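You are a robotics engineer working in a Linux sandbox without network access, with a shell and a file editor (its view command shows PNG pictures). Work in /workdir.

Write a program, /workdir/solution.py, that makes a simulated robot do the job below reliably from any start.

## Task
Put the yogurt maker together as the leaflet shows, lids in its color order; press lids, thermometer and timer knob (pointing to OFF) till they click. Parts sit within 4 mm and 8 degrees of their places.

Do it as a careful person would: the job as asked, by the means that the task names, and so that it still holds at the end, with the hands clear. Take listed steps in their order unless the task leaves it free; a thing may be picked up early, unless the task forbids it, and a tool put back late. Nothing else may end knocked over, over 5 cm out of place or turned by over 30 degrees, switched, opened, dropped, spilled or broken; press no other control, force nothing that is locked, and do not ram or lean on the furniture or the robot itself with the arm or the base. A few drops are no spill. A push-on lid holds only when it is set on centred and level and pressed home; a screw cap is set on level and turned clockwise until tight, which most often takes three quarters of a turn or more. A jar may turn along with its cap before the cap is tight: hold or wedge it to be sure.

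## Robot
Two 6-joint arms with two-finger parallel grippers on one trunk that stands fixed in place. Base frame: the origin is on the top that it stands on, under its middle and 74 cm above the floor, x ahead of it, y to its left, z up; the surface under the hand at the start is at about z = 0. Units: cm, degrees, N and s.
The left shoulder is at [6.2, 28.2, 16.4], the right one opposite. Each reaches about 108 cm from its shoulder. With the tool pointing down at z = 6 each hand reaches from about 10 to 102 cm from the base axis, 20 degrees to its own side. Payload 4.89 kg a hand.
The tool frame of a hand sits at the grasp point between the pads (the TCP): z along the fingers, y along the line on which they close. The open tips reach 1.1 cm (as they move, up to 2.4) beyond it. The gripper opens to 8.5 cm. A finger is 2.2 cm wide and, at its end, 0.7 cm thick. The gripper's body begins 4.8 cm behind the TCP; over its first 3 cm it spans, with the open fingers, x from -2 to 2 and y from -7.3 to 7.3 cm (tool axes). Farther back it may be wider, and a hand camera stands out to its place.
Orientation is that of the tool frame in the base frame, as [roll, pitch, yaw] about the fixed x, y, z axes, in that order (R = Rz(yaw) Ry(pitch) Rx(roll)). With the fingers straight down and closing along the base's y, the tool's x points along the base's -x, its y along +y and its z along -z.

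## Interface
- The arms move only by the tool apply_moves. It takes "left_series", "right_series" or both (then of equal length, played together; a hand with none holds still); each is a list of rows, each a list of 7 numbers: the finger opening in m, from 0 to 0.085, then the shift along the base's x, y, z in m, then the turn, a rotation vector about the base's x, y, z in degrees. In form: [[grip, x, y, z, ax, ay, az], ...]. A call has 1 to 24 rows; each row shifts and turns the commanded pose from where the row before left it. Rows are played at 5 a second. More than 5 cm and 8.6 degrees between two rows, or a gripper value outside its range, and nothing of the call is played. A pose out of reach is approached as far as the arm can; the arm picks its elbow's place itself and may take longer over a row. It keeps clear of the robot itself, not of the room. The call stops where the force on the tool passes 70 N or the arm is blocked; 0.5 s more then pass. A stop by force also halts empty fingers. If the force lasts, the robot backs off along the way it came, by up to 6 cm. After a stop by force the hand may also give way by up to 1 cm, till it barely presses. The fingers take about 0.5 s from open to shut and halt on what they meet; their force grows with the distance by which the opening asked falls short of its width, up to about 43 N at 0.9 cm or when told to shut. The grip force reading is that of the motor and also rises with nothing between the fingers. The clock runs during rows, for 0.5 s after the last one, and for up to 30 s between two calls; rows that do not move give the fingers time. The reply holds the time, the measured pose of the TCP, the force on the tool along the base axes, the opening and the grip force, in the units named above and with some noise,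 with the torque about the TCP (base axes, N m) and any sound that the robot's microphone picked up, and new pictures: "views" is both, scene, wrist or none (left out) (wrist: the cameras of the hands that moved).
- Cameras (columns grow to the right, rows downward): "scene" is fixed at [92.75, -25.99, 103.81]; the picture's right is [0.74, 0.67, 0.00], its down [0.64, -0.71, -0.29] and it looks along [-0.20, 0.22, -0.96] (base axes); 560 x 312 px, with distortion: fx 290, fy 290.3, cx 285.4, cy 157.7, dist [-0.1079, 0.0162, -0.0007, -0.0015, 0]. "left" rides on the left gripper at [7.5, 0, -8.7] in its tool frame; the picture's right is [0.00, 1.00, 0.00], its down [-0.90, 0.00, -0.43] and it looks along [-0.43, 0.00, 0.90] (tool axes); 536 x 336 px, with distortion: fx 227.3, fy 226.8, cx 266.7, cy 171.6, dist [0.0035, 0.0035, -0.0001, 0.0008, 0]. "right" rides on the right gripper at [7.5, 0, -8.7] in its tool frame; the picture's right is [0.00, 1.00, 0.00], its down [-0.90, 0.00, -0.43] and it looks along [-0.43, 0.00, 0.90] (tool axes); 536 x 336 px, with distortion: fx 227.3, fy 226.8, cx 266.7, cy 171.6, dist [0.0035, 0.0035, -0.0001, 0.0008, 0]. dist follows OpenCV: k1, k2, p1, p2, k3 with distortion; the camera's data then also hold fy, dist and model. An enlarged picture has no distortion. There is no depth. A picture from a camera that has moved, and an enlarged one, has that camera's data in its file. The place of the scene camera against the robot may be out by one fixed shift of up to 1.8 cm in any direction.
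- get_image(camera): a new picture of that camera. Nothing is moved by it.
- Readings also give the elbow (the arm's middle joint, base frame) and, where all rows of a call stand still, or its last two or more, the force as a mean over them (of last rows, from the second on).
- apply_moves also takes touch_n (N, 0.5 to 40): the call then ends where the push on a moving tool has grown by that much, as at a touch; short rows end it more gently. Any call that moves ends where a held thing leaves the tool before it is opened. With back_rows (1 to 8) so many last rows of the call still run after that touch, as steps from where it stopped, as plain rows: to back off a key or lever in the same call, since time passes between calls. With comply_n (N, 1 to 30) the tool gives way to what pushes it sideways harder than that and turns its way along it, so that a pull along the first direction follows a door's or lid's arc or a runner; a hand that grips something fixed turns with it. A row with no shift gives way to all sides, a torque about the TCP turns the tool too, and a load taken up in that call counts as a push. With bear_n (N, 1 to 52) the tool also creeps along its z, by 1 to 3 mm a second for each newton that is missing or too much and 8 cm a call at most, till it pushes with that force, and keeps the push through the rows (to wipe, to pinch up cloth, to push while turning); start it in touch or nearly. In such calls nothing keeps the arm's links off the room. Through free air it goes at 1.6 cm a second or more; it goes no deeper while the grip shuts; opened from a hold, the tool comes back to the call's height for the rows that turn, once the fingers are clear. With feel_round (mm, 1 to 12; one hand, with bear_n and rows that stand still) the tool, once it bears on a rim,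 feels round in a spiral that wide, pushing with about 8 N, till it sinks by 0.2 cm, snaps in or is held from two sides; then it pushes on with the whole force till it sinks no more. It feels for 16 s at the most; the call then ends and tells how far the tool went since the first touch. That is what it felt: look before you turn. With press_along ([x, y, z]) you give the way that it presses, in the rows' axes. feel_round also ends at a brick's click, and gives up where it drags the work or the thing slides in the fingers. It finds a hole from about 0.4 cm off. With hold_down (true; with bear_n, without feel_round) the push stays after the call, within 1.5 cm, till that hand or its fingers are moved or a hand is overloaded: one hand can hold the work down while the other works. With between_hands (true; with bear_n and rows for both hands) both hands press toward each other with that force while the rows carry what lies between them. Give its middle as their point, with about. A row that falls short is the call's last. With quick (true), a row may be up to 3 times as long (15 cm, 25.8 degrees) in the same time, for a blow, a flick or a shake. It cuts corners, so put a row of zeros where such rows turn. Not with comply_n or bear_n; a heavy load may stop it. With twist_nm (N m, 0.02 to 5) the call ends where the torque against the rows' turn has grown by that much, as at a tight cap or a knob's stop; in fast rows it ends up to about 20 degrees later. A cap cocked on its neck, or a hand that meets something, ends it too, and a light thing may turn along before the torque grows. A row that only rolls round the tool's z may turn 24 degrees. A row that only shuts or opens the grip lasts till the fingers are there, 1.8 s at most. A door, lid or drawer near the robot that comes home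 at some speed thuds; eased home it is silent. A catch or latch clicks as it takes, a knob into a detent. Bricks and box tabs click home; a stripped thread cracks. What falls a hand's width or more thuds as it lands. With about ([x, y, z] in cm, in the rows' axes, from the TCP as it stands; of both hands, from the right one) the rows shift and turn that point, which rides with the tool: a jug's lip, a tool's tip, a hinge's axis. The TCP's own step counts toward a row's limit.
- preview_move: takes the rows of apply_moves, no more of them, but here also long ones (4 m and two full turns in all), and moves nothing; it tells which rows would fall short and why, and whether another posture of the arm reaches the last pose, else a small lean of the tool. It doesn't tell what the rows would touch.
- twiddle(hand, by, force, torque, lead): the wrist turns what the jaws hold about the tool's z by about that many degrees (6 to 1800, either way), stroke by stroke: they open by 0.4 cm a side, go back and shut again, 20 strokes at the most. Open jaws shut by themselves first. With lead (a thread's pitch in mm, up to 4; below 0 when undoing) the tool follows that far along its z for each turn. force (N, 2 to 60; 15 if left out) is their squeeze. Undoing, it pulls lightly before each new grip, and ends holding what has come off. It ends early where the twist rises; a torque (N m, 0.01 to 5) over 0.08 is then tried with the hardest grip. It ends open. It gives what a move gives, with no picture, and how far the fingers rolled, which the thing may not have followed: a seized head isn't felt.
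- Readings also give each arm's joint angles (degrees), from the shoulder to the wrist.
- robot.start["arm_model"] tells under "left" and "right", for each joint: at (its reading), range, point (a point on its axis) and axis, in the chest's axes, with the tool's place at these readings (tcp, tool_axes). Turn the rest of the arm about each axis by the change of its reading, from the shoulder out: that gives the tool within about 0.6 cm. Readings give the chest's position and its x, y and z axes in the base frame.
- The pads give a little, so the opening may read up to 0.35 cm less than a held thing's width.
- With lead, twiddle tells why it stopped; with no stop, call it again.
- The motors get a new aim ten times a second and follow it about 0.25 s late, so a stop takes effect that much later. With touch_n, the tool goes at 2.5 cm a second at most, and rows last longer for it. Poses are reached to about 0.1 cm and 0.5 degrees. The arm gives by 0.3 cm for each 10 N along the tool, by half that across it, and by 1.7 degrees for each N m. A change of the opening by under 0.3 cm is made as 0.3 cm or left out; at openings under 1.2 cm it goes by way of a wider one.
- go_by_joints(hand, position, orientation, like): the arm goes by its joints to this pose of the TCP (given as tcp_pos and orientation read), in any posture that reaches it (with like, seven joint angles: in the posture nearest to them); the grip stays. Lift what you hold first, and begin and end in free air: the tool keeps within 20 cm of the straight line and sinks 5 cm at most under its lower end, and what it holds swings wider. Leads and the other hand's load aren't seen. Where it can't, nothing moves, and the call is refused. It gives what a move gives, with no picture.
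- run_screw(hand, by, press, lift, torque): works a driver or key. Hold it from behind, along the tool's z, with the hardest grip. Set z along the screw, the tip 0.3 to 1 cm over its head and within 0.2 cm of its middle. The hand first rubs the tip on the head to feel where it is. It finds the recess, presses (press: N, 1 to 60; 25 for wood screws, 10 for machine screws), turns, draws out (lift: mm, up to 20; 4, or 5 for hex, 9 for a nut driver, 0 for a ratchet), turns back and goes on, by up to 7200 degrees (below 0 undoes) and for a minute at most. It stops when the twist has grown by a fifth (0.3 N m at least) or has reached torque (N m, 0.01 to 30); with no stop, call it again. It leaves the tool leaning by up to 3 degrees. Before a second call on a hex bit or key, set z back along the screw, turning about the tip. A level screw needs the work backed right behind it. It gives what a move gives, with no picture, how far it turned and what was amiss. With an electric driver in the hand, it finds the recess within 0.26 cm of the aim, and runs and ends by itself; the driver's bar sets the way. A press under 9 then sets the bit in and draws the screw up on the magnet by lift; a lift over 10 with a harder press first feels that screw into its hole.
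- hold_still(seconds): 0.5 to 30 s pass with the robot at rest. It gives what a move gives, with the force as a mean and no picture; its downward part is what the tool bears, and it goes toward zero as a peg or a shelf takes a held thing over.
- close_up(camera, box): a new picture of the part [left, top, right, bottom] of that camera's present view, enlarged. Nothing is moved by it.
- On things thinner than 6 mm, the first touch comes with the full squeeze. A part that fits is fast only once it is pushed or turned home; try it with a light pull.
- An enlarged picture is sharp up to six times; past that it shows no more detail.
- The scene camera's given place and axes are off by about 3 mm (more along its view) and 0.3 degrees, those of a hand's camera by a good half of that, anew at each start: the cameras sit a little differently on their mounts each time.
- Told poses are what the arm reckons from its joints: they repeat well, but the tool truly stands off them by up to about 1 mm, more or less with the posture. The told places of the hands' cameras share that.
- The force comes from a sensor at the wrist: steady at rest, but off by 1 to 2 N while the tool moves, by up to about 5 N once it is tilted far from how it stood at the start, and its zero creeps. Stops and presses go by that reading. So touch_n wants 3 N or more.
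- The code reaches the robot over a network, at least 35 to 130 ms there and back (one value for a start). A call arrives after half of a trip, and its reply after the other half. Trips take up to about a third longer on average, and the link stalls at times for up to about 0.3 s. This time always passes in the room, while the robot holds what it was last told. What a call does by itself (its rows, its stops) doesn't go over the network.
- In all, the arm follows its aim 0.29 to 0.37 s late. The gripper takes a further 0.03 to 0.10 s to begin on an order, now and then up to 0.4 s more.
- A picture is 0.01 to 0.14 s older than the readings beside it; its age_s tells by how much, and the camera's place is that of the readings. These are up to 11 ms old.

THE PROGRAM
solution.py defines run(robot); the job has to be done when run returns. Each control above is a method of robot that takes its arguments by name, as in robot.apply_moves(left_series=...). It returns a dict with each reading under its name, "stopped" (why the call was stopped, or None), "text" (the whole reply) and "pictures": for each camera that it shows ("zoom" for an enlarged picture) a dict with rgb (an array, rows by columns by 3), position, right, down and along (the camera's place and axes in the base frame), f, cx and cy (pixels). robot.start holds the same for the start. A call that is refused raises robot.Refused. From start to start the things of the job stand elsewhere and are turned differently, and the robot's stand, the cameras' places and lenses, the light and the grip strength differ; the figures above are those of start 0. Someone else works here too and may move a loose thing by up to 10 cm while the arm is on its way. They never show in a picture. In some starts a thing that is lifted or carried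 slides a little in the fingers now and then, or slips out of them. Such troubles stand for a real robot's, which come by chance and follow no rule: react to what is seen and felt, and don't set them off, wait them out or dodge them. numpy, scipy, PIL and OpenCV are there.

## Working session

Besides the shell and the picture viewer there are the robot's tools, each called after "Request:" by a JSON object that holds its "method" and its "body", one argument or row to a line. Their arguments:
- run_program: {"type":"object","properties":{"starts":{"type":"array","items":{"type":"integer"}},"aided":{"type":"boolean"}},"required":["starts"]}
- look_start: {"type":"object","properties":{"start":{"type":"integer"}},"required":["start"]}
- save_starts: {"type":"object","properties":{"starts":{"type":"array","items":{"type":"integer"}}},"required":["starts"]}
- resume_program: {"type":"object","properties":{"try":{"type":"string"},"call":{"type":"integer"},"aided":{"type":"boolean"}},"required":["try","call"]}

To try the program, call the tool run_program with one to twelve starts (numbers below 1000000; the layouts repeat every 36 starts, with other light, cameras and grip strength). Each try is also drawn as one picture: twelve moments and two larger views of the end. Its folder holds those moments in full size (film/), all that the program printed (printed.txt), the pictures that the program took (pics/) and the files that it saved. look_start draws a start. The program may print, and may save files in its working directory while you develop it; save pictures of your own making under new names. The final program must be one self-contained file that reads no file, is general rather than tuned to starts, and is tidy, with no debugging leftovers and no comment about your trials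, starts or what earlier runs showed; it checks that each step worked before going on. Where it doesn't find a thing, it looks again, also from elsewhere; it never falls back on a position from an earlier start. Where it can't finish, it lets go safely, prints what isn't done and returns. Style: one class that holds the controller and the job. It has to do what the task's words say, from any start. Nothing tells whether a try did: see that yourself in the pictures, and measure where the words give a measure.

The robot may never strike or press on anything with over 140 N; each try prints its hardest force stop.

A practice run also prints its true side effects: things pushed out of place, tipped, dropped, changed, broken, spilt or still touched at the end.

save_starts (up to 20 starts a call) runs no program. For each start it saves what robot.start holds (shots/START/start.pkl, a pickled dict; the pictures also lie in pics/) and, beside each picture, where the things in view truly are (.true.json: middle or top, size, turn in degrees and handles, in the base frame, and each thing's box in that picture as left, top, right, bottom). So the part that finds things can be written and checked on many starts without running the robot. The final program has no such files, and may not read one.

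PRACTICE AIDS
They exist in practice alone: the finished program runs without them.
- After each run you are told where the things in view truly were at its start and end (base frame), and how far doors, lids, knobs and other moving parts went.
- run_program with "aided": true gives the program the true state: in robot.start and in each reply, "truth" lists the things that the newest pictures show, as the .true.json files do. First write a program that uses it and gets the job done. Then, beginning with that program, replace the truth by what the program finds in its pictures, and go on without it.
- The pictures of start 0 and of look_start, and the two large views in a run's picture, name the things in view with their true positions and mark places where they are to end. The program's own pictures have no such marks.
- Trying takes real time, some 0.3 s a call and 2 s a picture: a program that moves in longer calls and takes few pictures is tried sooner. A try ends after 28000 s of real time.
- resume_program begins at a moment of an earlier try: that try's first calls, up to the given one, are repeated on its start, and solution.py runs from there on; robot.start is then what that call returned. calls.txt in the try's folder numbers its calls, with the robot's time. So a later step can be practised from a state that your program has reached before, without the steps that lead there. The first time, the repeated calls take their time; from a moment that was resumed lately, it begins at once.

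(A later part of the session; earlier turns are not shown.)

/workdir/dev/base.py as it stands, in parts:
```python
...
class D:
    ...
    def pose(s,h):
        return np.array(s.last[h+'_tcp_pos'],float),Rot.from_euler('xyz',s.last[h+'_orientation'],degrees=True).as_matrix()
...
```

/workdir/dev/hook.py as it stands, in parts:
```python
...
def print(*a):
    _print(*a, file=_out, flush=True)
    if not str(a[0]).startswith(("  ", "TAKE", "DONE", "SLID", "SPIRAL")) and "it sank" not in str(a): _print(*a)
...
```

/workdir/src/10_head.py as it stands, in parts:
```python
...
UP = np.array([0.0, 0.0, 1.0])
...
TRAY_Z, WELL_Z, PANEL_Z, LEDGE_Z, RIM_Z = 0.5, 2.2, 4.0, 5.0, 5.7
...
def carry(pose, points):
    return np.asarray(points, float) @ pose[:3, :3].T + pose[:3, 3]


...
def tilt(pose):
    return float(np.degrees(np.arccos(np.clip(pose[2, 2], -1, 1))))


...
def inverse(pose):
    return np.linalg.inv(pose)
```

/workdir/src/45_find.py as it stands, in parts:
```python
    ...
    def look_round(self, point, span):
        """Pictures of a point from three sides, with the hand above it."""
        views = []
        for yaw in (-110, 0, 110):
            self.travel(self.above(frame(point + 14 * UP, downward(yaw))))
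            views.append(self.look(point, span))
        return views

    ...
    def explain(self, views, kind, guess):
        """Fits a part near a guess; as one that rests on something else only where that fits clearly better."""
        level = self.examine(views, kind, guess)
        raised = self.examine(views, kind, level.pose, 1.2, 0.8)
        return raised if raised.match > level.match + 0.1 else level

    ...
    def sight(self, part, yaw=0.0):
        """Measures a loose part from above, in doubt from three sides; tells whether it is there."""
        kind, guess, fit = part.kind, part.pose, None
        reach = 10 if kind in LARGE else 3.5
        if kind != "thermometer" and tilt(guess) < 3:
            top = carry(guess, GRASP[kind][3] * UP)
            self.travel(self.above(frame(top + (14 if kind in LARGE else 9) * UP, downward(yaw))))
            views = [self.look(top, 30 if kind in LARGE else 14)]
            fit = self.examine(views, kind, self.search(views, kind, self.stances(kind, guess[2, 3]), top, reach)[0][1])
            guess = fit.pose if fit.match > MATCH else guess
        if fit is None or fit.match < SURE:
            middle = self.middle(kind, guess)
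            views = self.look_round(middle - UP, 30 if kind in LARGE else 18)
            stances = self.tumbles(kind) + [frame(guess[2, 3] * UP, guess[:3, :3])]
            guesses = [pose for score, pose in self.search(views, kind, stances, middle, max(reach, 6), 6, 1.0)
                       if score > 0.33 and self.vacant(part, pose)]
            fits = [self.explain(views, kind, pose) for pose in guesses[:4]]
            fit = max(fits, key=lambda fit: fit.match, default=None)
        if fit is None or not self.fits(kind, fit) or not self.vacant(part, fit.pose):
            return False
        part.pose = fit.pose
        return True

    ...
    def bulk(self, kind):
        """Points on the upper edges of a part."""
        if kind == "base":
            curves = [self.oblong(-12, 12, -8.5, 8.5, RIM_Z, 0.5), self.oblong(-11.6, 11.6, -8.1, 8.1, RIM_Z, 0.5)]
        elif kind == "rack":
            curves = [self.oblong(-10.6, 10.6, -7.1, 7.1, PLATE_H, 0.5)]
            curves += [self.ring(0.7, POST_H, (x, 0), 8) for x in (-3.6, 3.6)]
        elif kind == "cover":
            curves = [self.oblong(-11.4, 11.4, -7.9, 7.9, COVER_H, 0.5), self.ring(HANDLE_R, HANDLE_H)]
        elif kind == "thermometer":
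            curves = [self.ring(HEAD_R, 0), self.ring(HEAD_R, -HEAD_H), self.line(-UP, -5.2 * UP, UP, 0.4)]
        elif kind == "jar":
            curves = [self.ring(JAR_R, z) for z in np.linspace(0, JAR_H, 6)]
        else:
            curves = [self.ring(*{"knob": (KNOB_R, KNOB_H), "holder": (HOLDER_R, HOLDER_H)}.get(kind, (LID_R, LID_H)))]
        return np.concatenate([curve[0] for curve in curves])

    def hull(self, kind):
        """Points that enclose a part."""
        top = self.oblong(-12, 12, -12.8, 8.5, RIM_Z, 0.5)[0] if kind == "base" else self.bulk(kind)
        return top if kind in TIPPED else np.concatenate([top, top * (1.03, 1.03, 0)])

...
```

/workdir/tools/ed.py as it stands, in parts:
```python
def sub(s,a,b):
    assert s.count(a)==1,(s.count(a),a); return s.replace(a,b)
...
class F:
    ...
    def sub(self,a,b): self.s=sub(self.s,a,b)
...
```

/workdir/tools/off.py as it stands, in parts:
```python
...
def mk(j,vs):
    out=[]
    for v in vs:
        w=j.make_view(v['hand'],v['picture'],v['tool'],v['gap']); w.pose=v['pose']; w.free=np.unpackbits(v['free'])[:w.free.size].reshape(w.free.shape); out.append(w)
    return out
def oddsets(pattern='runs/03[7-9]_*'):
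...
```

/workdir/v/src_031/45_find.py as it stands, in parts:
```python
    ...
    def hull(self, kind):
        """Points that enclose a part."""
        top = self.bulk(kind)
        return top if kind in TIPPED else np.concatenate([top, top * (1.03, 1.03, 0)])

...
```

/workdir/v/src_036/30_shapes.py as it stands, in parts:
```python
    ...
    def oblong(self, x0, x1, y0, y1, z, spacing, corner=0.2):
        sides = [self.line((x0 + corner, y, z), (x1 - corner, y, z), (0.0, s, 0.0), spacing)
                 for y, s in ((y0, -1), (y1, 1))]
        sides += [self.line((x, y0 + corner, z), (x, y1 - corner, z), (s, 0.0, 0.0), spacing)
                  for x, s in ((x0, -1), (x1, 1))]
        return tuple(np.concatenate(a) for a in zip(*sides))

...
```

```bash
cd /workdir; diff -r v/src_036 src; cat build.sh x.sh; cat dev/hook.py; cat dev/d5.py; cat tools/off.py
```

```text
diff -r v/src_036/10_head.py src/10_head.py
60c60
< TIPPED = {"jar": (JAR_R, [(3.7, 2 * JAR_R)]),
---
> TIPPED = {"jar": (JAR_R, [(3.7, 2 * JAR_R), (1.3, 2 * JAR_R), (5.6, 2 * JAR_R - 0.15)]),
104a105,109
> 
> 
> def unrolled(pose):
>     """A pose, turned about its own z till its y is level."""
>     return frame(pose[:3, 3], turn("z", heading(pose[:3, 2])) @ turn("y", tilt(pose)))
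diff -r v/src_036/45_find.py src/45_find.py
56c56
<             axes = turn("z", heading(guess[:3, 1]) - 90)
---
>             axes = turn("z", heading(guess[:3, 2]))
155a156,162
>         if hand == "right" and missing("jar") and any(part.kind == "rack" for part in self.fitted):
>             self.search_base()
> 
>     def search_base(self):
>         """Looks for a jar that has fallen on the base; those in the rack count as loose, as it may have hit them."""
>         self.loose += [part for part in self.fitted if part.kind == "jar"]
>         self.fitted = [part for part in self.fitted if part.kind != "jar"]
161,167d167
<         twins = [other.pose for other in self.loose + self.fitted if other.kind == kind and other is not part]
< 
<         def unclaimed(pose):
<             x, y, _ = carry(inverse(self.base.pose) @ pose, self.hull(kind).mean(0))
<             in_base = tipped(pose) and abs(x) < 13 and -13.5 < y < 9.5
<             return not in_base and all(apart(pose, twin) > 2 for twin in twins)
< 
175c175
<             middle = carry(guess, self.hull(kind).mean(0))
---
>             middle = self.middle(kind, guess)
179c179
<                        if score > 0.33 and unclaimed(pose)]
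---
>                        if score > 0.33 and self.vacant(part, pose)]
182c182
<         if fit is None or not self.fits(kind, fit) or not unclaimed(fit.pose):
---
>         if fit is None or not self.fits(kind, fit) or not self.vacant(part, fit.pose):
209a210,223
> 
>     def middle(self, kind, pose):
>         return carry(pose, self.hull(kind).mean(0))
> 
>     def over_base(self, kind, pose):
>         x, y, _ = self.middle(kind, inverse(self.base.pose) @ pose)
>         return abs(x) < 13 and -13.5 < y < 9.5
> 
>     def vacant(self, part, pose):
>         """Whether a part can have a pose: not where another of its kind is, nor lying within the base."""
>         kind, middle = part.kind, self.middle(part.kind, pose)
>         twins = (other.pose for other in self.loose + self.fitted if other.kind == kind and other is not part)
>         return (all(np.linalg.norm(self.middle(kind, twin) - middle) > 3 for twin in twins)
>                 and not (tipped(pose) and self.over_base(kind, pose) and middle[2] < LEDGE_Z))
diff -r v/src_036/50_job.py src/50_job.py
195a196
>         part.pose = unrolled(part.pose)
197c198
<         along, lean = heading(part.pose[:3, 1]) - 90, (tilt(part.pose) - 90) / 2
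---
>         along, lean = heading(part.pose[:3, 2]), (tilt(part.pose) - 90) / 2
199c200
<                 for z, width in TIPPED[part.kind][1] if lean < 10 or z < -HEAD_H
---
>                 for z, width in TIPPED[part.kind][1] if lean < 10 or not -HEAD_H < z < 0
268c269
<         """The loose part of a kind that is nearest to the base; tipped ones come last."""
---
>         """The next loose part of a kind: the topmost on the base, else the nearest upright one, else a tipped one."""
271c272,273
<         return min(parts, key=lambda part: (tipped(part.pose), apart(part.pose, self.base.pose)))
---
>         return min(parts, key=lambda part: (-self.middle(kind, part.pose)[2] * self.over_base(kind, part.pose),
>                                             tipped(part.pose), apart(part.pose, self.base.pose)))
273,274c275,276
<     def fit(self, kind, host, place):
<         """Fits a part of a kind to a place on its host, and presses it home if it is one that clicks."""
---
>     def fit(self, kind, host, *places):
>         """Fits a part to the first vacant one of some places on its host, and presses it home if it clicks."""
281a284
>                 place = max(places, key=lambda place: self.vacant(part, host.pose @ place))
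287c290
<                 if not self.sits(part, host.pose @ place):
---
>                 if not any(self.sits(part, host.pose @ seat) for seat in places):
298a302,311
>     def fill(self, rack):
>         """Fills the rack from its far side, so that no jar is carried over another; gives the jars."""
>         holes = sorted((frame((*hole, 0)) for hole in HOLES), key=lambda hole: (rack.pose @ hole)[:2, 3] @ (0.15, -1))
>         for _ in range(4 * len(holes)):
>             self.fit("jar", rack, *holes)
>             jars = [part for part in self.fitted if part.kind == "jar"]
>             if len(jars) == len(holes):
>                 return jars
>         raise RuntimeError("the jars do not stay in the rack")
> 
316,317c329
<         jars = [self.fit("jar", rack, frame((*hole, 0))) for hole in HOLES]
<         jars.sort(key=lambda jar: jar.pose[:3, 3] @ base.pose[:3, 0])
---
>         jars = sorted(self.fill(rack), key=lambda jar: jar.pose[:3, 3] @ base.pose[:3, 0])
#!/bin/bash
cd /workdir; cat src/*.py > solution.py; [ "$1" = final ] || cat dev/hook.py >> solution.py; python3 -c "import ast;ast.parse(open('solution.py').read())" && wc -l solution.py
#!/bin/bash
cd /workdir; cat src/*.py dev/hook.py dev/x0.py $1 > solution.py


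# ---- development hooks
import pickle, sys
np.set_printoptions(precision=2, suppress=True, linewidth=200)
NAMES = {"base": "maker base", "rack": "jar rack", "jar": "yogurt jar", "cover": "clear cover", "thermometer": "thermometer",
         "red lid": "red jar lid", "yellow lid": "yellow jar lid", "blue lid": "blue jar lid", "knob": "knob", "dial": "thermometer"}
LOG, VIEWS = [], {}
_print, _out = print, open("log.txt", "w")
def print(*a):
    _print(*a, file=_out, flush=True)
    if not str(a[0]).startswith(("  ", "TAKE", "DONE", "SLID", "SPIRAL")) and "it sank" not in str(a): _print(*a)
_Job = YogurtMakerJob
class YogurtMakerJob(_Job):
    def make_view(self, hand, picture, tool, gap):
        v = super().make_view(hand, picture, tool, gap); v.picture = picture; v.truth = getattr(self.robot, "truth_now", None); v.index = getattr(self.robot, "shots", 0); v.mount = self.mount[hand]
        return v
    def note(self, what, kind, views, fit):
        v = views[-1]; e = ""
        c = carry(fit.pose, {"base": (0, -2.15, 2.85), "rack": (0, 0, 2.3), "jar": (0, 0, 3.4), "cover": (0, 0, 3.85), "thermometer": (0, 0, -2.5), "dial": (0, 0, -2.5), "knob": (0, 0, .8)}.get(kind, (0, 0, .62)))
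        T = [t for t in (v.truth or []) if NAMES.get(kind, "?") in t["name"]]
        t = min(T, key=lambda t: np.linalg.norm(c - t["centre"])) if T else None
        if t: e = f"err {c - t['centre']} yaw {wrap(heading(fit.pose[:3, 0]) - t['yaw']):.1f} truetilt {t['tilt']}"
        print(f"  #{v.index} c{self.robot.calls} {what} {kind} at {fit.pose[:3, 3]} yaw {heading(fit.pose[:3, 0]):.1f} tilt {tilt(fit.pose):.1f} m{fit.match:.2f} s{fit.seen:.2f} {e}")
        LOG.append(dict(what=what, kind=kind, pose=fit.pose, match=fit.match, true=t, index=v.index,
                        views=[dict(hand=v.hand, picture=v.picture, tool=v.tool, gap=v.gap, free=np.packbits(v.free), pose=v.pose, truth=v.truth) for v in views]))
    def refine(self, views, kind, *a, **k):
        fit = super().refine(views, kind, *a, **k); f = sys._getframe(1); who = f.f_code.co_name
        while who in ("measure", "examine", "explain", "<listcomp>", "<genexpr>", "<lambda>"): f = f.f_back; who = f.f_code.co_name
        self.note(who, kind, views, fit)
        if k.get("mount"): print("  mount", fit.mount[:3, 3], Rotation.from_matrix(fit.mount[:3, :3]).as_rotvec(degrees=True))
        return fit
    def search(self, views, kind, *a, **k):
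        found = super().search(views, kind, *a, **k)
        for score, pose in found: self.note("search-" + sys._getframe(1).f_code.co_name, kind, views, SimpleNamespace(pose=pose, match=score, seen=0))
        return found
    def feel(self, *a, **k):
        left = super().feel(*a, **k); who = sys._getframe(1).f_code.co_name
        if who != "sink" and (left > 0.15 or who == "press"): print(f"  c{self.robot.calls} feel in {who} left {left:.2f} F {self.reply[self.hand + '_wrist_force']}")
        return left
    def sink(self, *a):
        left = super().sink(*a); print(f"  c{self.robot.calls} sink left {left:.2f} F {self.reply[self.hand + '_wrist_force']} T {self.reply[self.hand + '_ft_torque']}"); return left
    def press(self, part):
        z = part.pose[2, 3]; self.robot.peak = 0
        try: super().press(part)
        finally: print(f"  c{self.robot.calls} press peak {self.robot.peak} dz {part.pose[2, 3] - z:.2f} snapped {self.snapped}")
    def sight(self, part, *a):
        ok = super().sight(part, *a)
        if not ok: print(f"NOT SIGHTED {part.kind} c{self.robot.calls}")
        return ok
    def take(self, part, tool, *a):
        print(f"TAKE {part.kind} c{self.robot.calls} t={self.reply['time_s']} yaw {self.yaw(tool):.0f} lean {180 - tilt(tool):.0f} room {self.clearance(tool, a[1], self.obstacles(part)):.2f}")
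        super().take(part, tool, *a); print("  gap", self.gap(), "held", self.load.held[:3, 3])
    def check_load(self):
        old = self.load.held; super().check_load(); new = self.load.held; d = np.linalg.norm(new[:3, 3] - old[:3, 3])
        print(f"SLID {self.load.part.kind} c{self.robot.calls}" if d > 0.15 else "  load", new[:3, 3] - old[:3, 3], Rotation.from_matrix(new[:3, :3] @ old[:3, :3].T).as_rotvec(degrees=True), "gap", self.gap())
    def fit(self, *a):
        part = super().fit(*a); print(f"DONE {part.kind} c{self.robot.calls} t={self.reply['time_s']} in base {carry(inverse(self.base.pose), part.pose[:3, 3])}")
        STATES[self.robot.calls] = pickle.dumps({k: v for k, v in self.__dict__.items() if k not in ("robot", "reply", "vantages")})
        return part
STATES = {}
class Spy:
    def __init__(self, robot): self.r = robot; self.start = robot.start; self.Refused = robot.Refused; self.shots = self.calls = self.peak = 0; self.truth_now = None; self.final = {}
    def __getattr__(self, name):
        f = getattr(self.r, name)
        def g(**k):
            self.calls += 1
            r = f(**k)
            if r.get("pictures"): self.shots += 1; self.truth_now = r.get("truth")
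            self.peak = max([self.peak] + [r[h + "_wrist_force"][2] for h in SIDE if h + "_wrist_force" in r])
            heard = [l for l in r["text"].split("\n") if any(w in l.lower() for w in ("sound", "heard", "snap", "click", "thud", "crack"))]
            if heard: print("  HEARD" if heard == ["heard: snap"] else f"HEARD c{self.calls}", r.get("time_s"), heard)
            if k.get("feel_round"): print(f"SPIRAL c{self.calls}", [l for l in r["text"].split("\n") if not l.startswith(("left_", "right_", "chest", "time_s", "stops so far"))])
            if r.get("stopped") and "as much as was asked" not in r["stopped"]: print(f"STOP c{self.calls}", r.get("time_s"), r["stopped"])
            return r
        return g
def run(robot):
    try:
        YogurtMakerJob(Spy(robot)).run()
    except Exception:
        import traceback; print("CRASH", traceback.format_exc()[-700:])
    finally:
        pickle.dump(LOG, open("log.pkl", "wb")); pickle.dump(STATES, open("states.pkl", "wb"))

# ---- staged drops over the base (practice only); with ORACLE the truth finds the fallen jar
ORACLE, DROP_LIMIT = True, 5
SETS = []
_Job2 = YogurtMakerJob
class YogurtMakerJob(_Job2):
    rng, count, just = None, 0, False
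    def travel(self, goal):
        if self.rng is None: self.rng = np.random.default_rng(int(abs(self.tool()[0, 3] * 1000 + self.tool()[1, 3] * 100)))
        if self.load and self.load.part.kind == "jar" and sys._getframe(1).f_code.co_name == "enter" and not self.just and self.count < DROP_LIMIT and not self.over_base("jar", self.load.origin):
            self.just = True; self.count += 1
            a, b = self.above(self.tool()), self.above(goal)
            up, across = self.steps(self.tool(), a, 4.0) + [STILL] * 2, self.steps(a, b, 4.0)
            over = [i for i in range(len(across)) if self.over_base("jar", frame(a[:3, 3] + (b - a)[:3, 3] * (i + 0.7) / len(across)))] or [len(across) - 1]
            k = len(up) + int(self.rng.choice(over)) - 1; steps = (up + across + [STILL] * 2)[:k + 3]
            rows = [[(self.grip[self.hand] if i < k else self.load.width + 0.5) / 100, *(float(x) / 100 for x in s[:3]), *map(float, s[3:])] for i, s in enumerate(steps)]
            self.reply = self.robot.apply_moves(**{self.hand + "_series": rows}); print(f"STAGED drop c{self.robot.calls} with {sum(p.kind == 'jar' for p in self.fitted)} fitted")
            self.play([STILL] * 3)
        super().travel(goal)
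    def put(self, part, *a):
        super().put(part, *a); self.just = False
    def fit(self, *a):
        if a[0] == "red lid": raise RuntimeError("practice ends here")
        return super().fit(*a)
    def search_base(self):
        super().search_base()
        if not ORACLE: return
        pack = lambda views: [dict(hand=v.hand, picture=v.picture, tool=v.tool, gap=v.gap, free=np.packbits(v.free), pose=v.pose, truth=v.truth) for v in views]
        wide = self.look_round(self.base.pose[:3, 3] + 6 * UP, 30)
        T = {tuple(t["centre"]): t for v in wide for t in v.truth or [] if t["name"] == "yogurt jar"}
        known = [self.middle("jar", p.pose) for p in self.loose if p.kind == "jar"]
        odd = [t for t in T.values() if min([np.linalg.norm(k - t["centre"]) for k in known], default=9) > 3 and np.linalg.norm(t["centre"][:2] - self.base.pose[:2, 3]) < 20]
        entry = dict(base=self.base.pose, known=[p.pose for p in self.loose if p.kind == "jar"], rack=[p.pose for p in self.fitted if p.kind == "rack"][0], wide=pack(wide), truth=list(T.values()), odd=[])
        for t in odd:
            c = np.array(t["centre"]); near = self.look_round(c - UP, 18)
            poses = [frame(c, turn("z", yaw) @ turn("y", t["tilt"])) @ frame(-3.4 * UP) for yaw in range(0, 360, 10)]
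            poses.sort(key=lambda p: -sum((lambda r: (r.trust * (np.abs(r.offset) < 2)).sum())(self.trace(v, "jar", p, 0.12)) for v in near))
            fit = max((_Job.refine(self, near, "jar", p, (.15, .15, .15, 0, 2, 6), turn("z", heading(p[:3, 2]))) for p in poses[:3]), key=lambda f: f.match)
            print(f"ORACLE at {carry(inverse(self.base.pose), c)} tilt {t['tilt']} match {fit.match:.2f}")
            entry["odd"].append(dict(pose=fit.pose, near=pack(near), true=t)); self.loose.append(SimpleNamespace(kind="jar", pose=fit.pose, hand="right"))
        SETS.append(entry); pickle.dump(SETS, open("sets.pkl", "wb"))
import sys,pickle,time,glob; sys.path.insert(0,'tools')
from mont import mont
src=open('src/10_head.py').read()+"class J:\n    def __init__(self): self.mount={'left':np.eye(4),'right':np.eye(4)}\n"+open('src/30_shapes.py').read()+open('src/40_sight.py').read()+open('src/45_find.py').read()
exec(src)
np.set_printoptions(precision=2,suppress=True,linewidth=200)
STARTS=[0,1,2,9,11,12,14,19,21,26,30,35]
def data(s): return pickle.load(open(glob.glob(f'runs/007_start{s}/data.pkl')[0],'rb'))
def views(j,D,tag,hand=None):
    return [j.make_view(e['hand'],e['pic'],frame(e['pos'],turn('xyz',e['ori'])),e['gap']) for e in D['log'] if e['tag']==tag and hand in (None,e['hand'])]
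def true(D,name):
    out=[]
    for t in D['truth']:
        if name in t['name']:
            T=frame((*t['centre'][:2],t['foot_top_z'][0]),yaw=t['yaw'])
            out.append(T@frame((0,2.15,0)) if 'base' in name else T)
    return out
def err(a,b): return np.array([*(a[:3,3]-b[:3,3]),wrap(heading(a[:3,0])-heading(b[:3,0]))])
def draw(j,v,kind,pose,S=2,im=None,reach=0.12):
    if im is None:
        im=cv2.resize((v.rgb[:,:,::-1]*(0.6+0.4*v.free[...,None])).astype(np.uint8),None,fx=S,fy=S,interpolation=cv2.INTER_CUBIC)
    t=j.trace(v,kind,pose,reach); q=j.project(v,carry(pose,t.points))
    for p,tr,o,se in zip(q,t.trust,t.offset,t.seen):
        if se: cv2.circle(im,tuple(int(round(c)) for c in (p+.5)*S-.5),1,(0,255,0) if tr>.5 and abs(o)<max(1,.06*t.scale) else (255,0,255),-1)
    return im
def crop(j,v,pose,im,S=2,w=200):
    c=(j.project(v,pose[:3,3])*S).astype(int); im=cv2.copyMakeBorder(im,w,w,w,w,0); c=np.clip(c,0,[im.shape[1]-2*w,im.shape[0]-2*w]); return im[c[1]:c[1]+2*w,c[0]:c[0]+2*w]
def logged(j,run,index):
    e=next(e for e in pickle.load(open(run+'/log.pkl','rb')) if e['index']==index); out=[]
    for v in e['views']:
        w=j.make_view(v['hand'],v['picture'],v['tool'],v['gap']); w.pose=v['pose']; w.free=np.unpackbits(v['free'])[:w.free.size].reshape(w.free.shape); out.append(w)
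    return out
def mk(j,vs):
    out=[]
    for v in vs:
        w=j.make_view(v['hand'],v['picture'],v['tool'],v['gap']); w.pose=v['pose']; w.free=np.unpackbits(v['free'])[:w.free.size].reshape(w.free.shape); out.append(w)
    return out
def oddsets(pattern='runs/03[7-9]_*'):
    out,seen=[],set()
    for f in sorted(glob.glob(pattern+'/sets.pkl')):
        for e in pickle.load(open(f,'rb')):
            for o in e['odd']:
                key=(f,tuple(np.round(o['true']['centre'])))
                if key not in seen: seen.add(key); out.append((f[5:-9],e,o))
    return out
```

```bash
cd /workdir; cat tools/mont.py; cat > tools/t30.py <<'E'
exec(open('tools/off.py').read())
j=J(); S=oddsets(); print(len(S))
ims=[]
for name,e,o in S:
    c=np.array(o['true']['centre']); print(name,carry(inverse(e['base']),c),o['true']['tilt'],len(e['known']))
for name,e,o in S[:4]:
    for v in mk(j,e['wide']): ims.append((v.rgb[:,:,::-1]*(0.6+0.4*v.free[...,None])).astype(np.uint8))
cv2.imwrite('v/a.png',np.vstack([np.hstack(ims[i:i+3]) for i in range(0,len(ims),3)]))
E
python3 tools/t30.py
```

```text
import sys, cv2, numpy as np
def mont(files,out,cols=3,scale=1.0,label=True):
    ims=[]
    for f in files:
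        im=cv2.imread(f) if isinstance(f,str) else f
        im=cv2.resize(im,None,fx=scale,fy=scale,interpolation=cv2.INTER_CUBIC) if scale!=1 else im.copy()
        if label and isinstance(f,str):
            t='/'.join(f.split('/')[-3:]).replace('/pics','')
            cv2.putText(im,t,(3,12),0,0.4,(0,0,0),3);cv2.putText(im,t,(3,12),0,0.4,(0,255,255),1)
        ims.append(im)
    h=max(i.shape[0] for i in ims);w=max(i.shape[1] for i in ims)
    rows=(len(ims)+cols-1)//cols
    M=np.zeros((rows*h,cols*w,3),np.uint8)
    for k,i in enumerate(ims):
        M[(k//cols)*h:(k//cols)*h+i.shape[0],(k%cols)*w:(k%cols)*w+i.shape[1]]=i
    cv2.imwrite(out,M)
if __name__=='__main__':
    mont(sys.argv[4:],sys.argv[1],int(sys.argv[2]),float(sys.argv[3]))
7
037_start14 [-6.62 -4.28  6.1 ] 111 5
037_start14 [ 0.41 -3.2   5.9 ] 56 4
037_start15 [15.21  6.92  4.  ] 26 5
037_start15 [ 6.23 -4.13  6.2 ] 44 5
037_start15 [6.33 3.68 5.9 ] 56 5
037_start28 [  6.09 -16.87   3.3 ] 68 5
037_start28 [ 7.21 -3.09  5.9 ] 56 5
```

View /workdir/v/a.png

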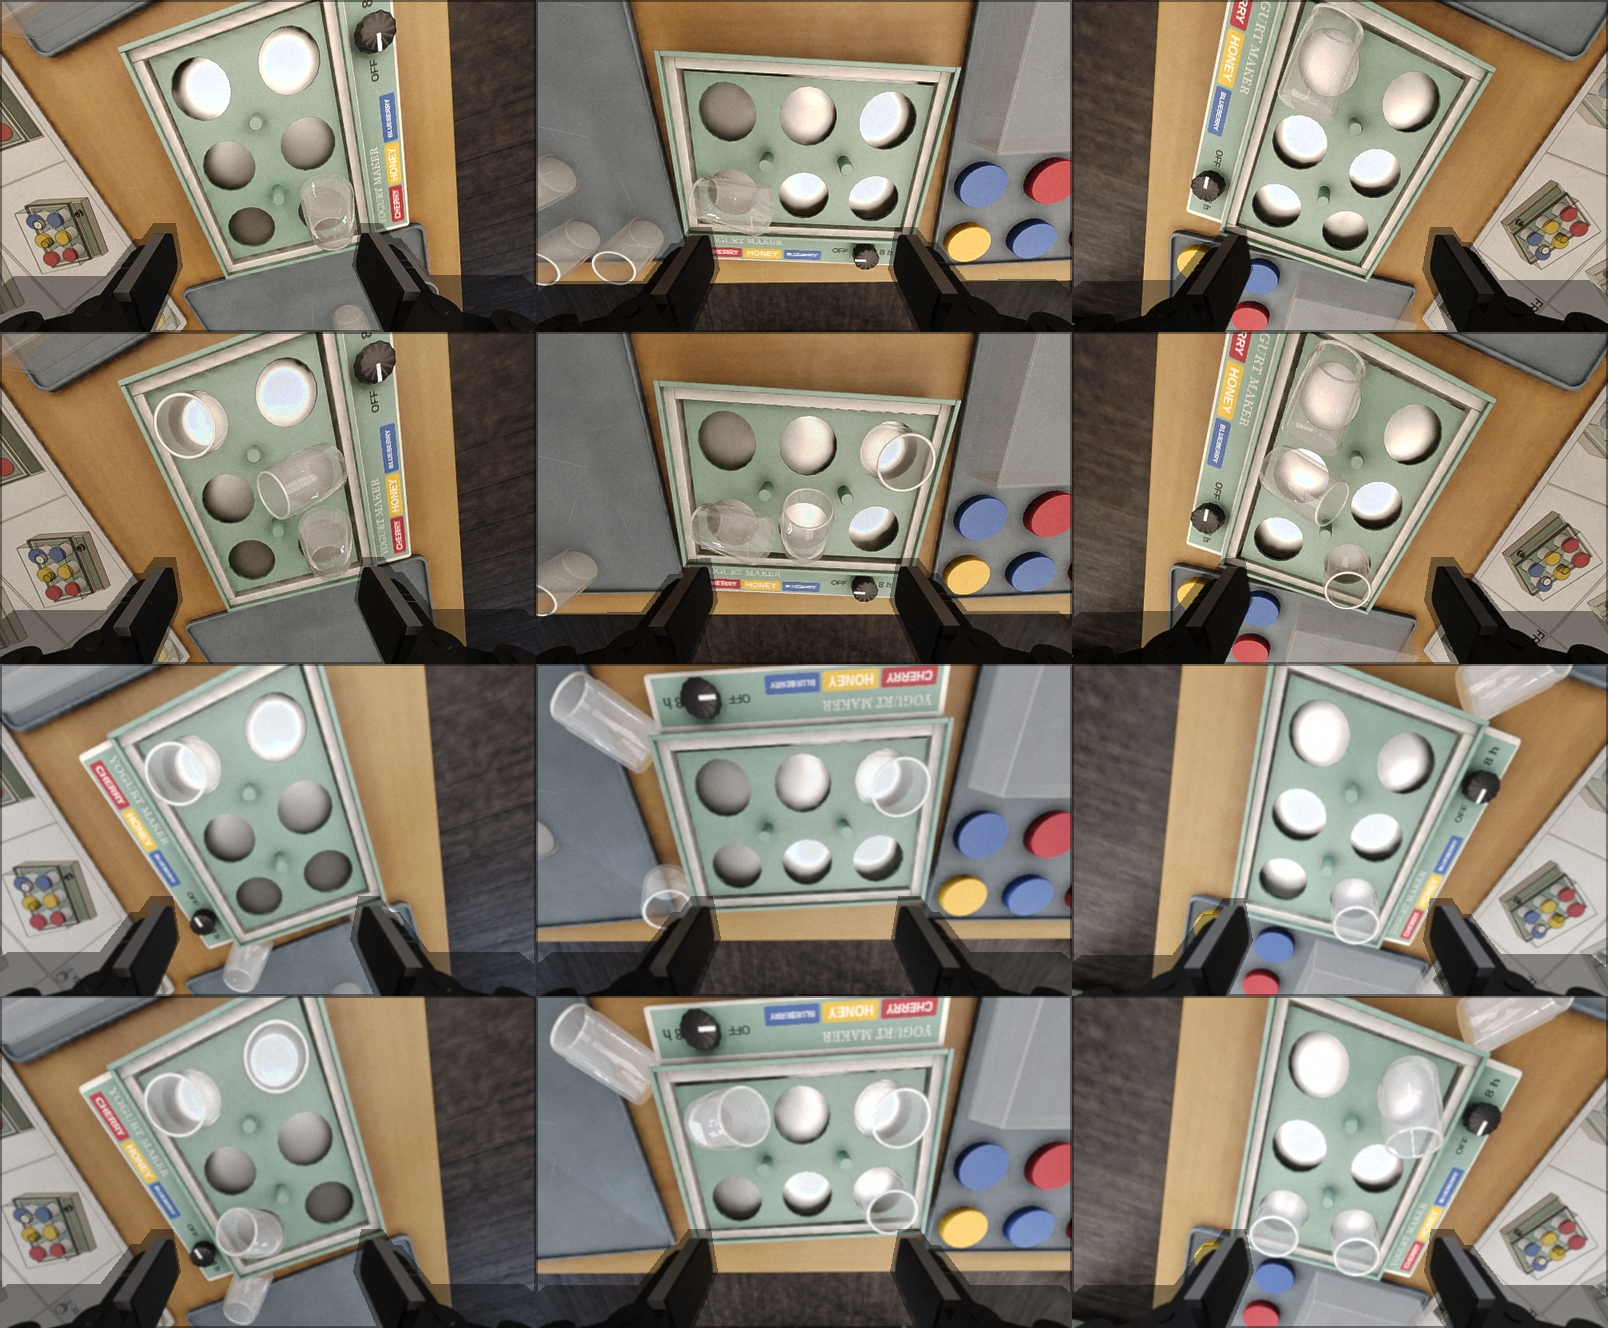

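```bash
cd /workdir; grep -v "^  #" runs/037_start28/log.txt | sed -n 1,200p | cut -c1-200 | awk '/STAGED/{f=1} f' | head -90
```

```text
STAGED drop c91 with 0 fitted
Trying again: the jar slipped out of the fingers
TAKE jar c110 t=212.7 yaw -40 lean 0 room 1.27
  gap 4.72 held [-0.06  0.02  5.89]
  load [ 0.01  0.01 -0.  ] [-0.  0. -0.] gap 4.72
  load [-0.02  0.03 -0.  ] [ 0. -0.  0.] gap 4.72
  c130 sink left -0.02 F [0.5, 0.2, 0.8] T [0.05, -0.01, 0.0]
DONE jar c133 t=244.2 in base [-7.25  3.97  2.21]
TAKE jar c135 t=247.9 yaw -40 lean 0 room 1.20
  gap 4.72 held [0.04 0.08 5.9 ]
STAGED drop c146 with 1 fitted
Trying again: the jar slipped out of the fingers
NOT SIGHTED jar c163
NOT SIGHTED jar c170
NOT SIGHTED jar c184
ORACLE at [  6.09 -16.87   3.3 ] tilt 68 match 0.76
DONE jar c200 t=408.9 in base [-7.23  3.94  2.21]
TAKE jar c202 t=412.7 yaw -40 lean 0 room 1.24
Trying again: the jar is not where it was
NOT SIGHTED jar c228
NOT SIGHTED jar c235
ORACLE at [  6.09 -16.87   3.3 ] tilt 68 match 0.76
DONE jar c251 t=540.2 in base [-7.24  3.96  2.21]
TAKE jar c253 t=543.5 yaw 0 lean 0 room 1.24
  gap 4.8 held [-0.08  0.03  5.95]
  load [-0.04 -0.    0.  ] [-0.  0. -0.] gap 4.8
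  load [ 0.05  0.04 -0.  ] [0. 0. 0.] gap 4.8
  c272 sink left -0.05 F [-0.2, 0.9, 0.9] T [-0.15, -0.04, 0.02]
DONE jar c275 t=575.7 in base [-0.02  3.91  2.18]
TAKE jar c277 t=579.6 yaw 0 lean 0 room 3.66
  gap 4.8 held [-0.06  0.08  5.86]
STAGED drop c287 with 2 fitted
Trying again: the jar slipped out of the fingers
NOT SIGHTED jar c318
ORACLE at [ 7.21 -3.09  5.9 ] tilt 56 match 0.73
TAKE jar c339 t=734.6 yaw -88 lean 17 room 0.44
  gap 4.64 held [-3.52  0.11  2.53]
  c355 sink left 0.02 F [-0.3, 1.6, 0.8] T [-0.2, -0.01, 0.03]
TAKE jar c363 t=784.7 yaw 90 lean 45 room 3.33
  gap 4.72 held [ 2.37 -0.03  3.68]
  c373 feel in travel left 6.97 F [-0.7, -0.2, -0.1]
Trying again: something is in the hand's way
  c376 sink left 0.02 F [0.3, 1.1, 1.2] T [-0.25, 0.06, -0.03]
NOT SIGHTED jar c417
NOT SIGHTED jar c424
NOT SIGHTED jar c438
ORACLE at [  6.09 -16.87   3.3 ] tilt 68 match 0.72
DONE jar c456 t=1029.1 in base [-7.21  3.94  2.21]
DONE jar c464 t=1045.6 in base [-0.03  3.91  2.18]
TAKE jar c466 t=1051.5 yaw 0 lean 0 room 9.00
  gap 4.8 held [-0.08  0.03  5.91]
  load [ 0.05 -0.09 -0.  ] [-0.  0.  0.] gap 4.8
  load [-0.03  0.02 -0.  ] [-0.  0. -0.] gap 4.8
  c482 sink left -0.05 F [0.0, 0.9, 1.2] T [-0.12, -0.05, 0.02]
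DONE jar c485 t=1081.1 in base [7.22 4.14 2.18]
TAKE jar c491 t=1095.9 yaw -88 lean 10 room 2.35
  gap 4.64 held [3.67 0.12 2.32]
  c504 sink left 0.12 F [-0.1, 0.9, 1.4] T [-0.1, -0.02, 0.03]
TAKE jar c513 t=1152.5 yaw 90 lean 45 room 1.66
  gap 4.72 held [ 2.36 -0.07  3.61]
  c524 sink left 0.22 F [-0.7, -0.7, 0.8] T [0.02, -0.03, -0.04]
TAKE jar c528 t=1189.0 yaw 0 lean 0 room 5.55
  gap 4.72 held [0.02 0.04 5.92]
STAGED drop c537 with 3 fitted
Trying again: the jar slipped out of the fingers
NOT SIGHTED jar c554
NOT SIGHTED jar c568
ORACLE at [  6.12 -16.86   3.3 ] tilt 68 match 0.76
DONE jar c591 t=1355.2 in base [-7.21  3.97  2.21]
DONE jar c599 t=1371.8 in base [-0.01  3.92  2.18]
DONE jar c608 t=1392.6 in base [7.22 4.1  2.18]
TAKE jar c615 t=1411.4 yaw -89 lean 11 room 2.47
  gap 4.64 held [3.71 0.13 2.13]
  c632 sink left 0.10 F [0.1, 0.4, 1.6] T [-0.03, -0.07, 0.02]
TAKE jar c641 t=1472.5 yaw 90 lean 45 room 5.18
  gap 4.64 held [ 2.35 -0.1   3.85]
  c653 sink left 0.03 F [-0.8, 0.3, 1.2] T [-0.13, 0.02, -0.12]
TAKE jar c657 t=1510.2 yaw 0 lean 0 room 8.31
  gap 4.64 held [0.06 0.04 5.92]
  load [ 0.01 -0.09 -0.  ] [-0. -0. -0.] gap 4.64
  load [0.01 0.02 0.  ] [-0.  0.  0.] gap 4.64
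  c674 sink left -0.02 F [-0.4, 0.3, 1.7] T [-0.05, -0.12, -0.01]
DONE jar c677 t=1540.0 in base [-7.07 -3.78  2.21]
TAKE jar c683 t=1554.9 yaw 1 lean 0 room 0.64
  c688 feel in take left 1.82 F [-0.5, 0.3, 2.2]
Trying again: the fingers met something at the jar
TAKE jar c718 t=1649.9 yaw 0 lean 1 room 0.53
  c727 feel in take left 1.79 F [-0.4, 0.4, 1.5]
Trying again: the fingers met something at the jar
TAKE jar c758 t=1752.2 yaw 1 lean 1 room 0.49
```

```bash
cd /workdir; grep -v "^  #" runs/037_start14/log.txt | cut -c1-200 | awk '/STAGED/{f=1} f' | head -50; ls runs | tail -8
```

```text
STAGED drop c93 with 0 fitted
Trying again: the jar slipped out of the fingers
ORACLE at [-6.62 -4.28  6.1 ] tilt 111 match 0.58
NOT SIGHTED jar c124
Trying again: the jar is not where it was
NOT SIGHTED jar c141
NOT SIGHTED jar c148
ORACLE at [-6.62 -4.28  6.1 ] tilt 111 match 0.60
NOT SIGHTED jar c170
Trying again: the jar is not where it was
NOT SIGHTED jar c187
TAKE jar c198 t=439.9 yaw -40 lean 0 room 1.25
  gap 4.73 held [ 0.01 -0.04  5.96]
  load [ 0.03  0.02 -0.  ] [ 0. -0.  0.] gap 4.73
  load [-0.05 -0.01  0.  ] [ 0.  0. -0.] gap 4.73
  c218 sink left 0.02 F [0.3, -0.1, 0.7] T [0.02, 0.01, 0.03]
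DONE jar c221 t=469.7 in base [7.31 3.73 2.19]
TAKE jar c223 t=473.3 yaw -40 lean 0 room 1.27
  gap 4.73 held [-0.04 -0.06  5.87]
STAGED drop c233 with 1 fitted
Trying again: the jar slipped out of the fingers
ORACLE at [ 0.41 -3.2   5.9 ] tilt 56 match 0.75
ORACLE at [-6.56 -3.98  5.9 ] tilt 117 match 0.65
NOT SIGHTED jar c271
Trying again: the jar is not where it was
NOT SIGHTED jar c296
TAKE jar c311 t=688.2 yaw -3 lean 17 room 1.27
  c316 feel in take left 1.55 F [0.1, -1.2, -0.2]
Trying again: the fingers met something at the jar
NOT SIGHTED jar c340
ORACLE at [-6.83 -3.99  5.9 ] tilt 119 match 0.62
NOT SIGHTED jar c362
Trying again: the jar is not where it was
NOT SIGHTED jar c387
ORACLE at [-6.84 -3.99  5.9 ] tilt 119 match 0.57
NOT SIGHTED jar c409
Trying again: the jar is not where it was
NOT SIGHTED jar c441
ORACLE at [-6.84 -3.99  5.9 ] tilt 119 match 0.64
NOT SIGHTED jar c463
Trying again: the jar is not where it was
NOT SIGHTED jar c488
NOT SIGHTED jar c495
ORACLE at [-6.84 -3.98  5.9 ] tilt 119 match 0.63
NOT SIGHTED jar c517
Trying again: the jar is not where it was
Not finished: gave up on the jar. Not fitted: jar, jar, jar, jar, jar, jar, cover, red lid, red lid, yellow lid, yellow lid, blue lid, blue lid, thermometer.
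036_start117
036_start119
036_start120
036_start122
037_start14
037_start15
037_start2
037_start28
```

```bash
cd /workdir; awk '/DONE jar c677/{f=1} f' runs/037_start28/log.txt | cut -c1-170 | head -24; awk '/STAGED drop c233/{f=1} f' runs/037_start14/log.txt | grep -B12 -A3 "c316 feel" | cut -c1-170; cat tools/views.py
```

```text
DONE jar c677 t=1540.0 in base [-7.07 -3.78  2.21]
  #227 c683 search-sight jar at [45.92 -8.97  2.9 ] yaw 0.0 tilt 90.0 m0.73 s0.00 err [0.12 0.13 0.5 ] yaw -90.0 truetilt 90
  #227 c683 search-sight jar at [52.79 -8.85  2.9 ] yaw 180.0 tilt 90.0 m0.68 s0.00 err [0.19 0.25 0.5 ] yaw 90.0 truetilt 90
  #227 c683 search-sight jar at [46.04 -9.97  2.9 ] yaw 7.5 tilt 90.0 m0.61 s0.00 err [ 0.21 -0.43  0.5 ] yaw -82.5 truetilt 90
  #227 c683 search-sight jar at [ 52.42 -10.22   2.9 ] yaw 165.0 tilt 90.0 m0.61 s0.00 err [-0.07 -0.24  0.5 ] yaw 75.0 truetilt 90
  #227 c683 search-sight jar at [46.29 -7.85  2.9 ] yaw -22.5 tilt 90.0 m0.60 s0.00 err [ 0.23 -0.05  0.5 ] yaw -112.5 truetilt 90
  #227 c683 search-sight jar at [51.67 -8.85  2.9 ] yaw 180.0 tilt 90.0 m0.58 s0.00 err [-0.93  0.25  0.5 ] yaw 90.0 truetilt 90
  #227 c683 sight jar at [45.84 -9.07  2.9 ] yaw 0.9 tilt 90.0 m0.53 s1.00 err [0.04 0.09 0.5 ] yaw -89.1 truetilt 90
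  #227 c683 sight jar at [45.87 -9.14  2.45] yaw 1.9 tilt 89.3 m0.77 s1.00 err [ 0.07 -0.    0.09] yaw -88.1 truetilt 90
  #227 c683 sight jar at [52.71 -8.98  2.9 ] yaw -179.6 tilt 90.0 m0.36 s1.00 err [0.11 0.1  0.5 ] yaw 90.4 truetilt 90
  #227 c683 sight jar at [52.57 -9.02  2.51] yaw -179.3 tilt 85.2 m0.43 s1.00 err [-0.01  0.06  0.39] yaw 90.7 truetilt 90
  #227 c683 sight jar at [45.83 -9.06  2.9 ] yaw 1.2 tilt 90.0 m0.54 s1.00 err [0.03 0.11 0.5 ] yaw -88.8 truetilt 90
  #227 c683 sight jar at [45.87 -9.14  2.45] yaw 1.9 tilt 89.3 m0.77 s1.00 err [ 0.07 -0.    0.09] yaw -88.1 truetilt 90
  #227 c683 sight jar at [52.86 -9.2   2.9 ] yaw 175.1 tilt 90.0 m0.29 s1.00 err [0.27 0.18 0.5 ] yaw 85.1 truetilt 90
  #227 c683 sight jar at [52.7  -9.06  2.28] yaw 179.4 tilt 86.2 m0.45 s1.00 err [ 0.1  -0.01  0.1 ] yaw 89.4 truetilt 90
TAKE jar c683 t=1554.9 yaw 1 lean 0 room 0.64
  #228 c686 take jar at [45.87 -9.12  2.45] yaw 0.4 tilt 89.3 m0.63 s0.85 err [0.07 0.01 0.09] yaw -89.6 truetilt 90
  c688 feel in take left 1.82 F [-0.5, 0.3, 2.2]
Trying again: the fingers met something at the jar
  #230 c697 search-survey jar at [48.58 -5.38  0.5 ] yaw 0.0 tilt 0.0 m0.00 s0.00 err [-0.62  3.72  1.5 ] yaw -90.0 truetilt 90
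  #230 c697 search-survey jar at [50.58 -5.26  0.5 ] yaw 0.0 tilt 0.0 m0.00 s0.00 err [1.38 3.84 1.5 ] yaw -90.0 truetilt 90
  #230 c697 search-survey jar at [ 44.83 -27.13   2.9 ] yaw 90.0 tilt 90.0 m0.84 s0.00 err [0.23 0.07 0.  ] yaw -90.0 truetilt 90
  #230 c697 search-survey jar at [ 44.83 -20.26   2.9 ] yaw -90.0 tilt 90.0 m0.80 s0.00 err [0.23 0.14 0.  ] yaw 90.0 truetilt 90
  #230 c697 search-survey jar at [ 46.08 -10.01   2.9 ] yaw 7.5 tilt 90.0 m0.58 s0.00 err [ 0.25 -0.46  0.5 ] yaw -82.5 truetilt 90
  #106 c311 search-sight jar at [64.04  4.39  4.  ] yaw 176.5 tilt 55.9 m0.44 s0.00 err [-0.27 -0.25  0.  ] yaw 60.5 truetilt 56
  #106 c311 search-sight jar at [59.79  4.64  2.9 ] yaw 0.0 tilt 90.0 m0.42 s0.00 err [ 1.69 -0.16 -3.  ] yaw -116.0 truetilt 56
  #106 c311 search-sight jar at [62.91  4.39  4.  ] yaw 176.5 tilt 55.9 m0.41 s0.00 err [-1.4  -0.25  0.  ] yaw 60.5 truetilt 56
  #106 c311 search-sight jar at [59.91 10.39  2.9 ] yaw 7.5 tilt 90.0 m0.40 s0.00 err [ 1.78  6.03 -3.  ] yaw -108.5 truetilt 56
  #106 c311 search-sight jar at [57.66  3.39  2.9 ] yaw 15.0 tilt 90.0 m0.40 s0.00 err [-0.55 -0.53 -3.  ] yaw -101.0 truetilt 56
  #106 c311 search-sight jar at [66.29  5.39  2.9 ] yaw -165.0 tilt 90.0 m0.39 s0.00 err [ 1.5  -0.29 -3.  ] yaw 79.0 truetilt 56
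  #106 c311 sight jar at [64.34  4.61  4.  ] yaw 176.7 tilt 55.9 m0.74 s1.00 err [ 0.03 -0.03  0.  ] yaw 60.7 truetilt 56
  #106 c311 sight jar at [64.34  4.61  4.  ] yaw 176.6 tilt 55.8 m0.73 s1.00 err [ 0.03 -0.03  0.01] yaw 60.6 truetilt 56
  #106 c311 sight jar at [63.25  4.87  4.  ] yaw 179.1 tilt 55.9 m0.35 s1.00 err [-1.07  0.11  0.  ] yaw 63.1 truetilt 56
  #106 c311 sight jar at [64.33  4.62  4.  ] yaw 176.6 tilt 55.8 m0.74 s1.00 err [ 0.03 -0.03  0.01] yaw 60.6 truetilt 56
TAKE jar c311 t=688.2 yaw -3 lean 17 room 1.27
  #107 c314 take jar at [64.34  4.57  4.  ] yaw 176.4 tilt 55.9 m0.80 s1.00 err [ 0.03 -0.06  0.  ] yaw 60.4 truetilt 56
  c316 feel in take left 1.55 F [0.1, -1.2, -0.2]
Trying again: the fingers met something at the jar
  #109 c325 search-survey jar at [ 69.03 -22.97   0.5 ] yaw 0.0 tilt 0.0 m0.93 s0.00 err [0.03 0.03 0.  ] yaw -90.0 truetilt 0
  #109 c325 search-survey jar at [ 61.16 -30.84   0.5 ] yaw 0.0 tilt 0.0 m0.92 s0.00 err [0.06 0.06 0.  ] yaw -90.0 truetilt 0
import sys,pickle,cv2,numpy as np
sys.path.insert(0,'tools'); from mont import mont
L=pickle.load(open(sys.argv[1]+'/log.pkl','rb')); ims=[]
for i in map(int,sys.argv[2:]):
    e=next(e for e in L if e['index']==i); ims+=[np.ascontiguousarray(np.asarray(v['picture']['rgb'])[...,::-1]) for v in e['views']]
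mont(ims,'v/a.png',3,0.9)
```

```bash
cd /workdir; python3 - <<'E'
exec(open('tools/ed.py').read())
with F('src/45_find.py') as f:
    f.sub('''            curves = [self.oblong(-12, 12, -8.5, 8.5, RIM_Z, 0.5), self.oblong(-11.6, 11.6, -8.1, 8.1, RIM_Z, 0.5)]
''','''            curves = [self.oblong(-12, 12, -8.5, 8.5, RIM_Z, 0.5), self.oblong(-11.6, 11.6, -8.1, 8.1, RIM_Z, 0.5),
                      self.oblong(-11.5, 11.5, -12.7, -10.5, PANEL_Z, 0.5)]
''')
    f.sub('''        top = self.oblong(-12, 12, -12.8, 8.5, RIM_Z, 0.5)[0] if kind == "base" else self.bulk(kind)
''','''        top = self.bulk(kind)
''')
    f.sub('''            fits = [self.explain(views, kind, pose) for pose in guesses[:4]]
''','''            fits = [self.explain(views, kind, pose) for pose in guesses[:4] + [guess] * (tilt(guess) > 3)]
''')
with F('src/50_job.py') as f:
    f.sub('''        for _ in range(4 * len(holes)):
''','''        self.bare = self.look_round(self.base.pose[:3, 3] + RIM_Z * UP, 30)
        for _ in range(4 * len(holes)):
''')
with F('dev/d5.py') as f:
    f.sub('self.look_round(self.base.pose[:3, 3] + 6 * UP, 30)','self.look_round(self.base.pose[:3, 3] + RIM_Z * UP, 30)')
    f.sub('wide=pack(wide),','wide=pack(wide), bare=pack(self.bare),')
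E
sed -i 's/if k not in ("robot", "reply", "vantages")/if k not in ("robot", "reply", "vantages", "bare")/' dev/hook.py; cat dev/x0.py; ./x.sh dev/d5.py
```

```text
def bare(robot, hand, grip):
    j = YogurtMakerJob.__new__(YogurtMakerJob)
    j.robot, j.reply, j.hand = Spy(robot), robot.start, hand
    j.grip = {"left": 8.5, "right": 8.5}; j.grip[hand] = grip
    j.mount = {h: np.eye(4) for h in SIDE}; j.loose, j.fitted = [], []
    j.lens = {hand: j.make_view(hand, robot.get_image(camera=hand)["pictures"][hand], j.tool(), 8.5)}
    return j
def brief(j, tag=""):
    r, h = j.reply, j.hand
    extra = [l for l in r["text"].split("\n") if not l.startswith(("left_", "right_", "chest", "time_s", "right joints", "left joints", "stops so far"))]
    print(tag, r["time_s"], r[h + "_tcp_pos"], r[h + "_orientation"], "F", r[h + "_wrist_force"], "T", r[h + "_ft_torque"], "gap", r[h + "_finger_gap"], extra)
def restored(robot, state):
    j = YogurtMakerJob.__new__(YogurtMakerJob)
    j.__dict__.update(pickle.loads(state)); j.robot, j.reply = Spy(robot), robot.start
    j.vantages = {hand: cycle(VANTAGES) for hand in SIDE}
    if not isinstance(j.emptied, dict): j.emptied = {"left": [], "right": []}
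    return j
def keep(vs): return [dict(hand=v.hand, picture=v.picture, tool=v.tool, gap=v.gap, free=np.packbits(v.free), pose=v.pose, truth=v.truth) for v in vs]
```

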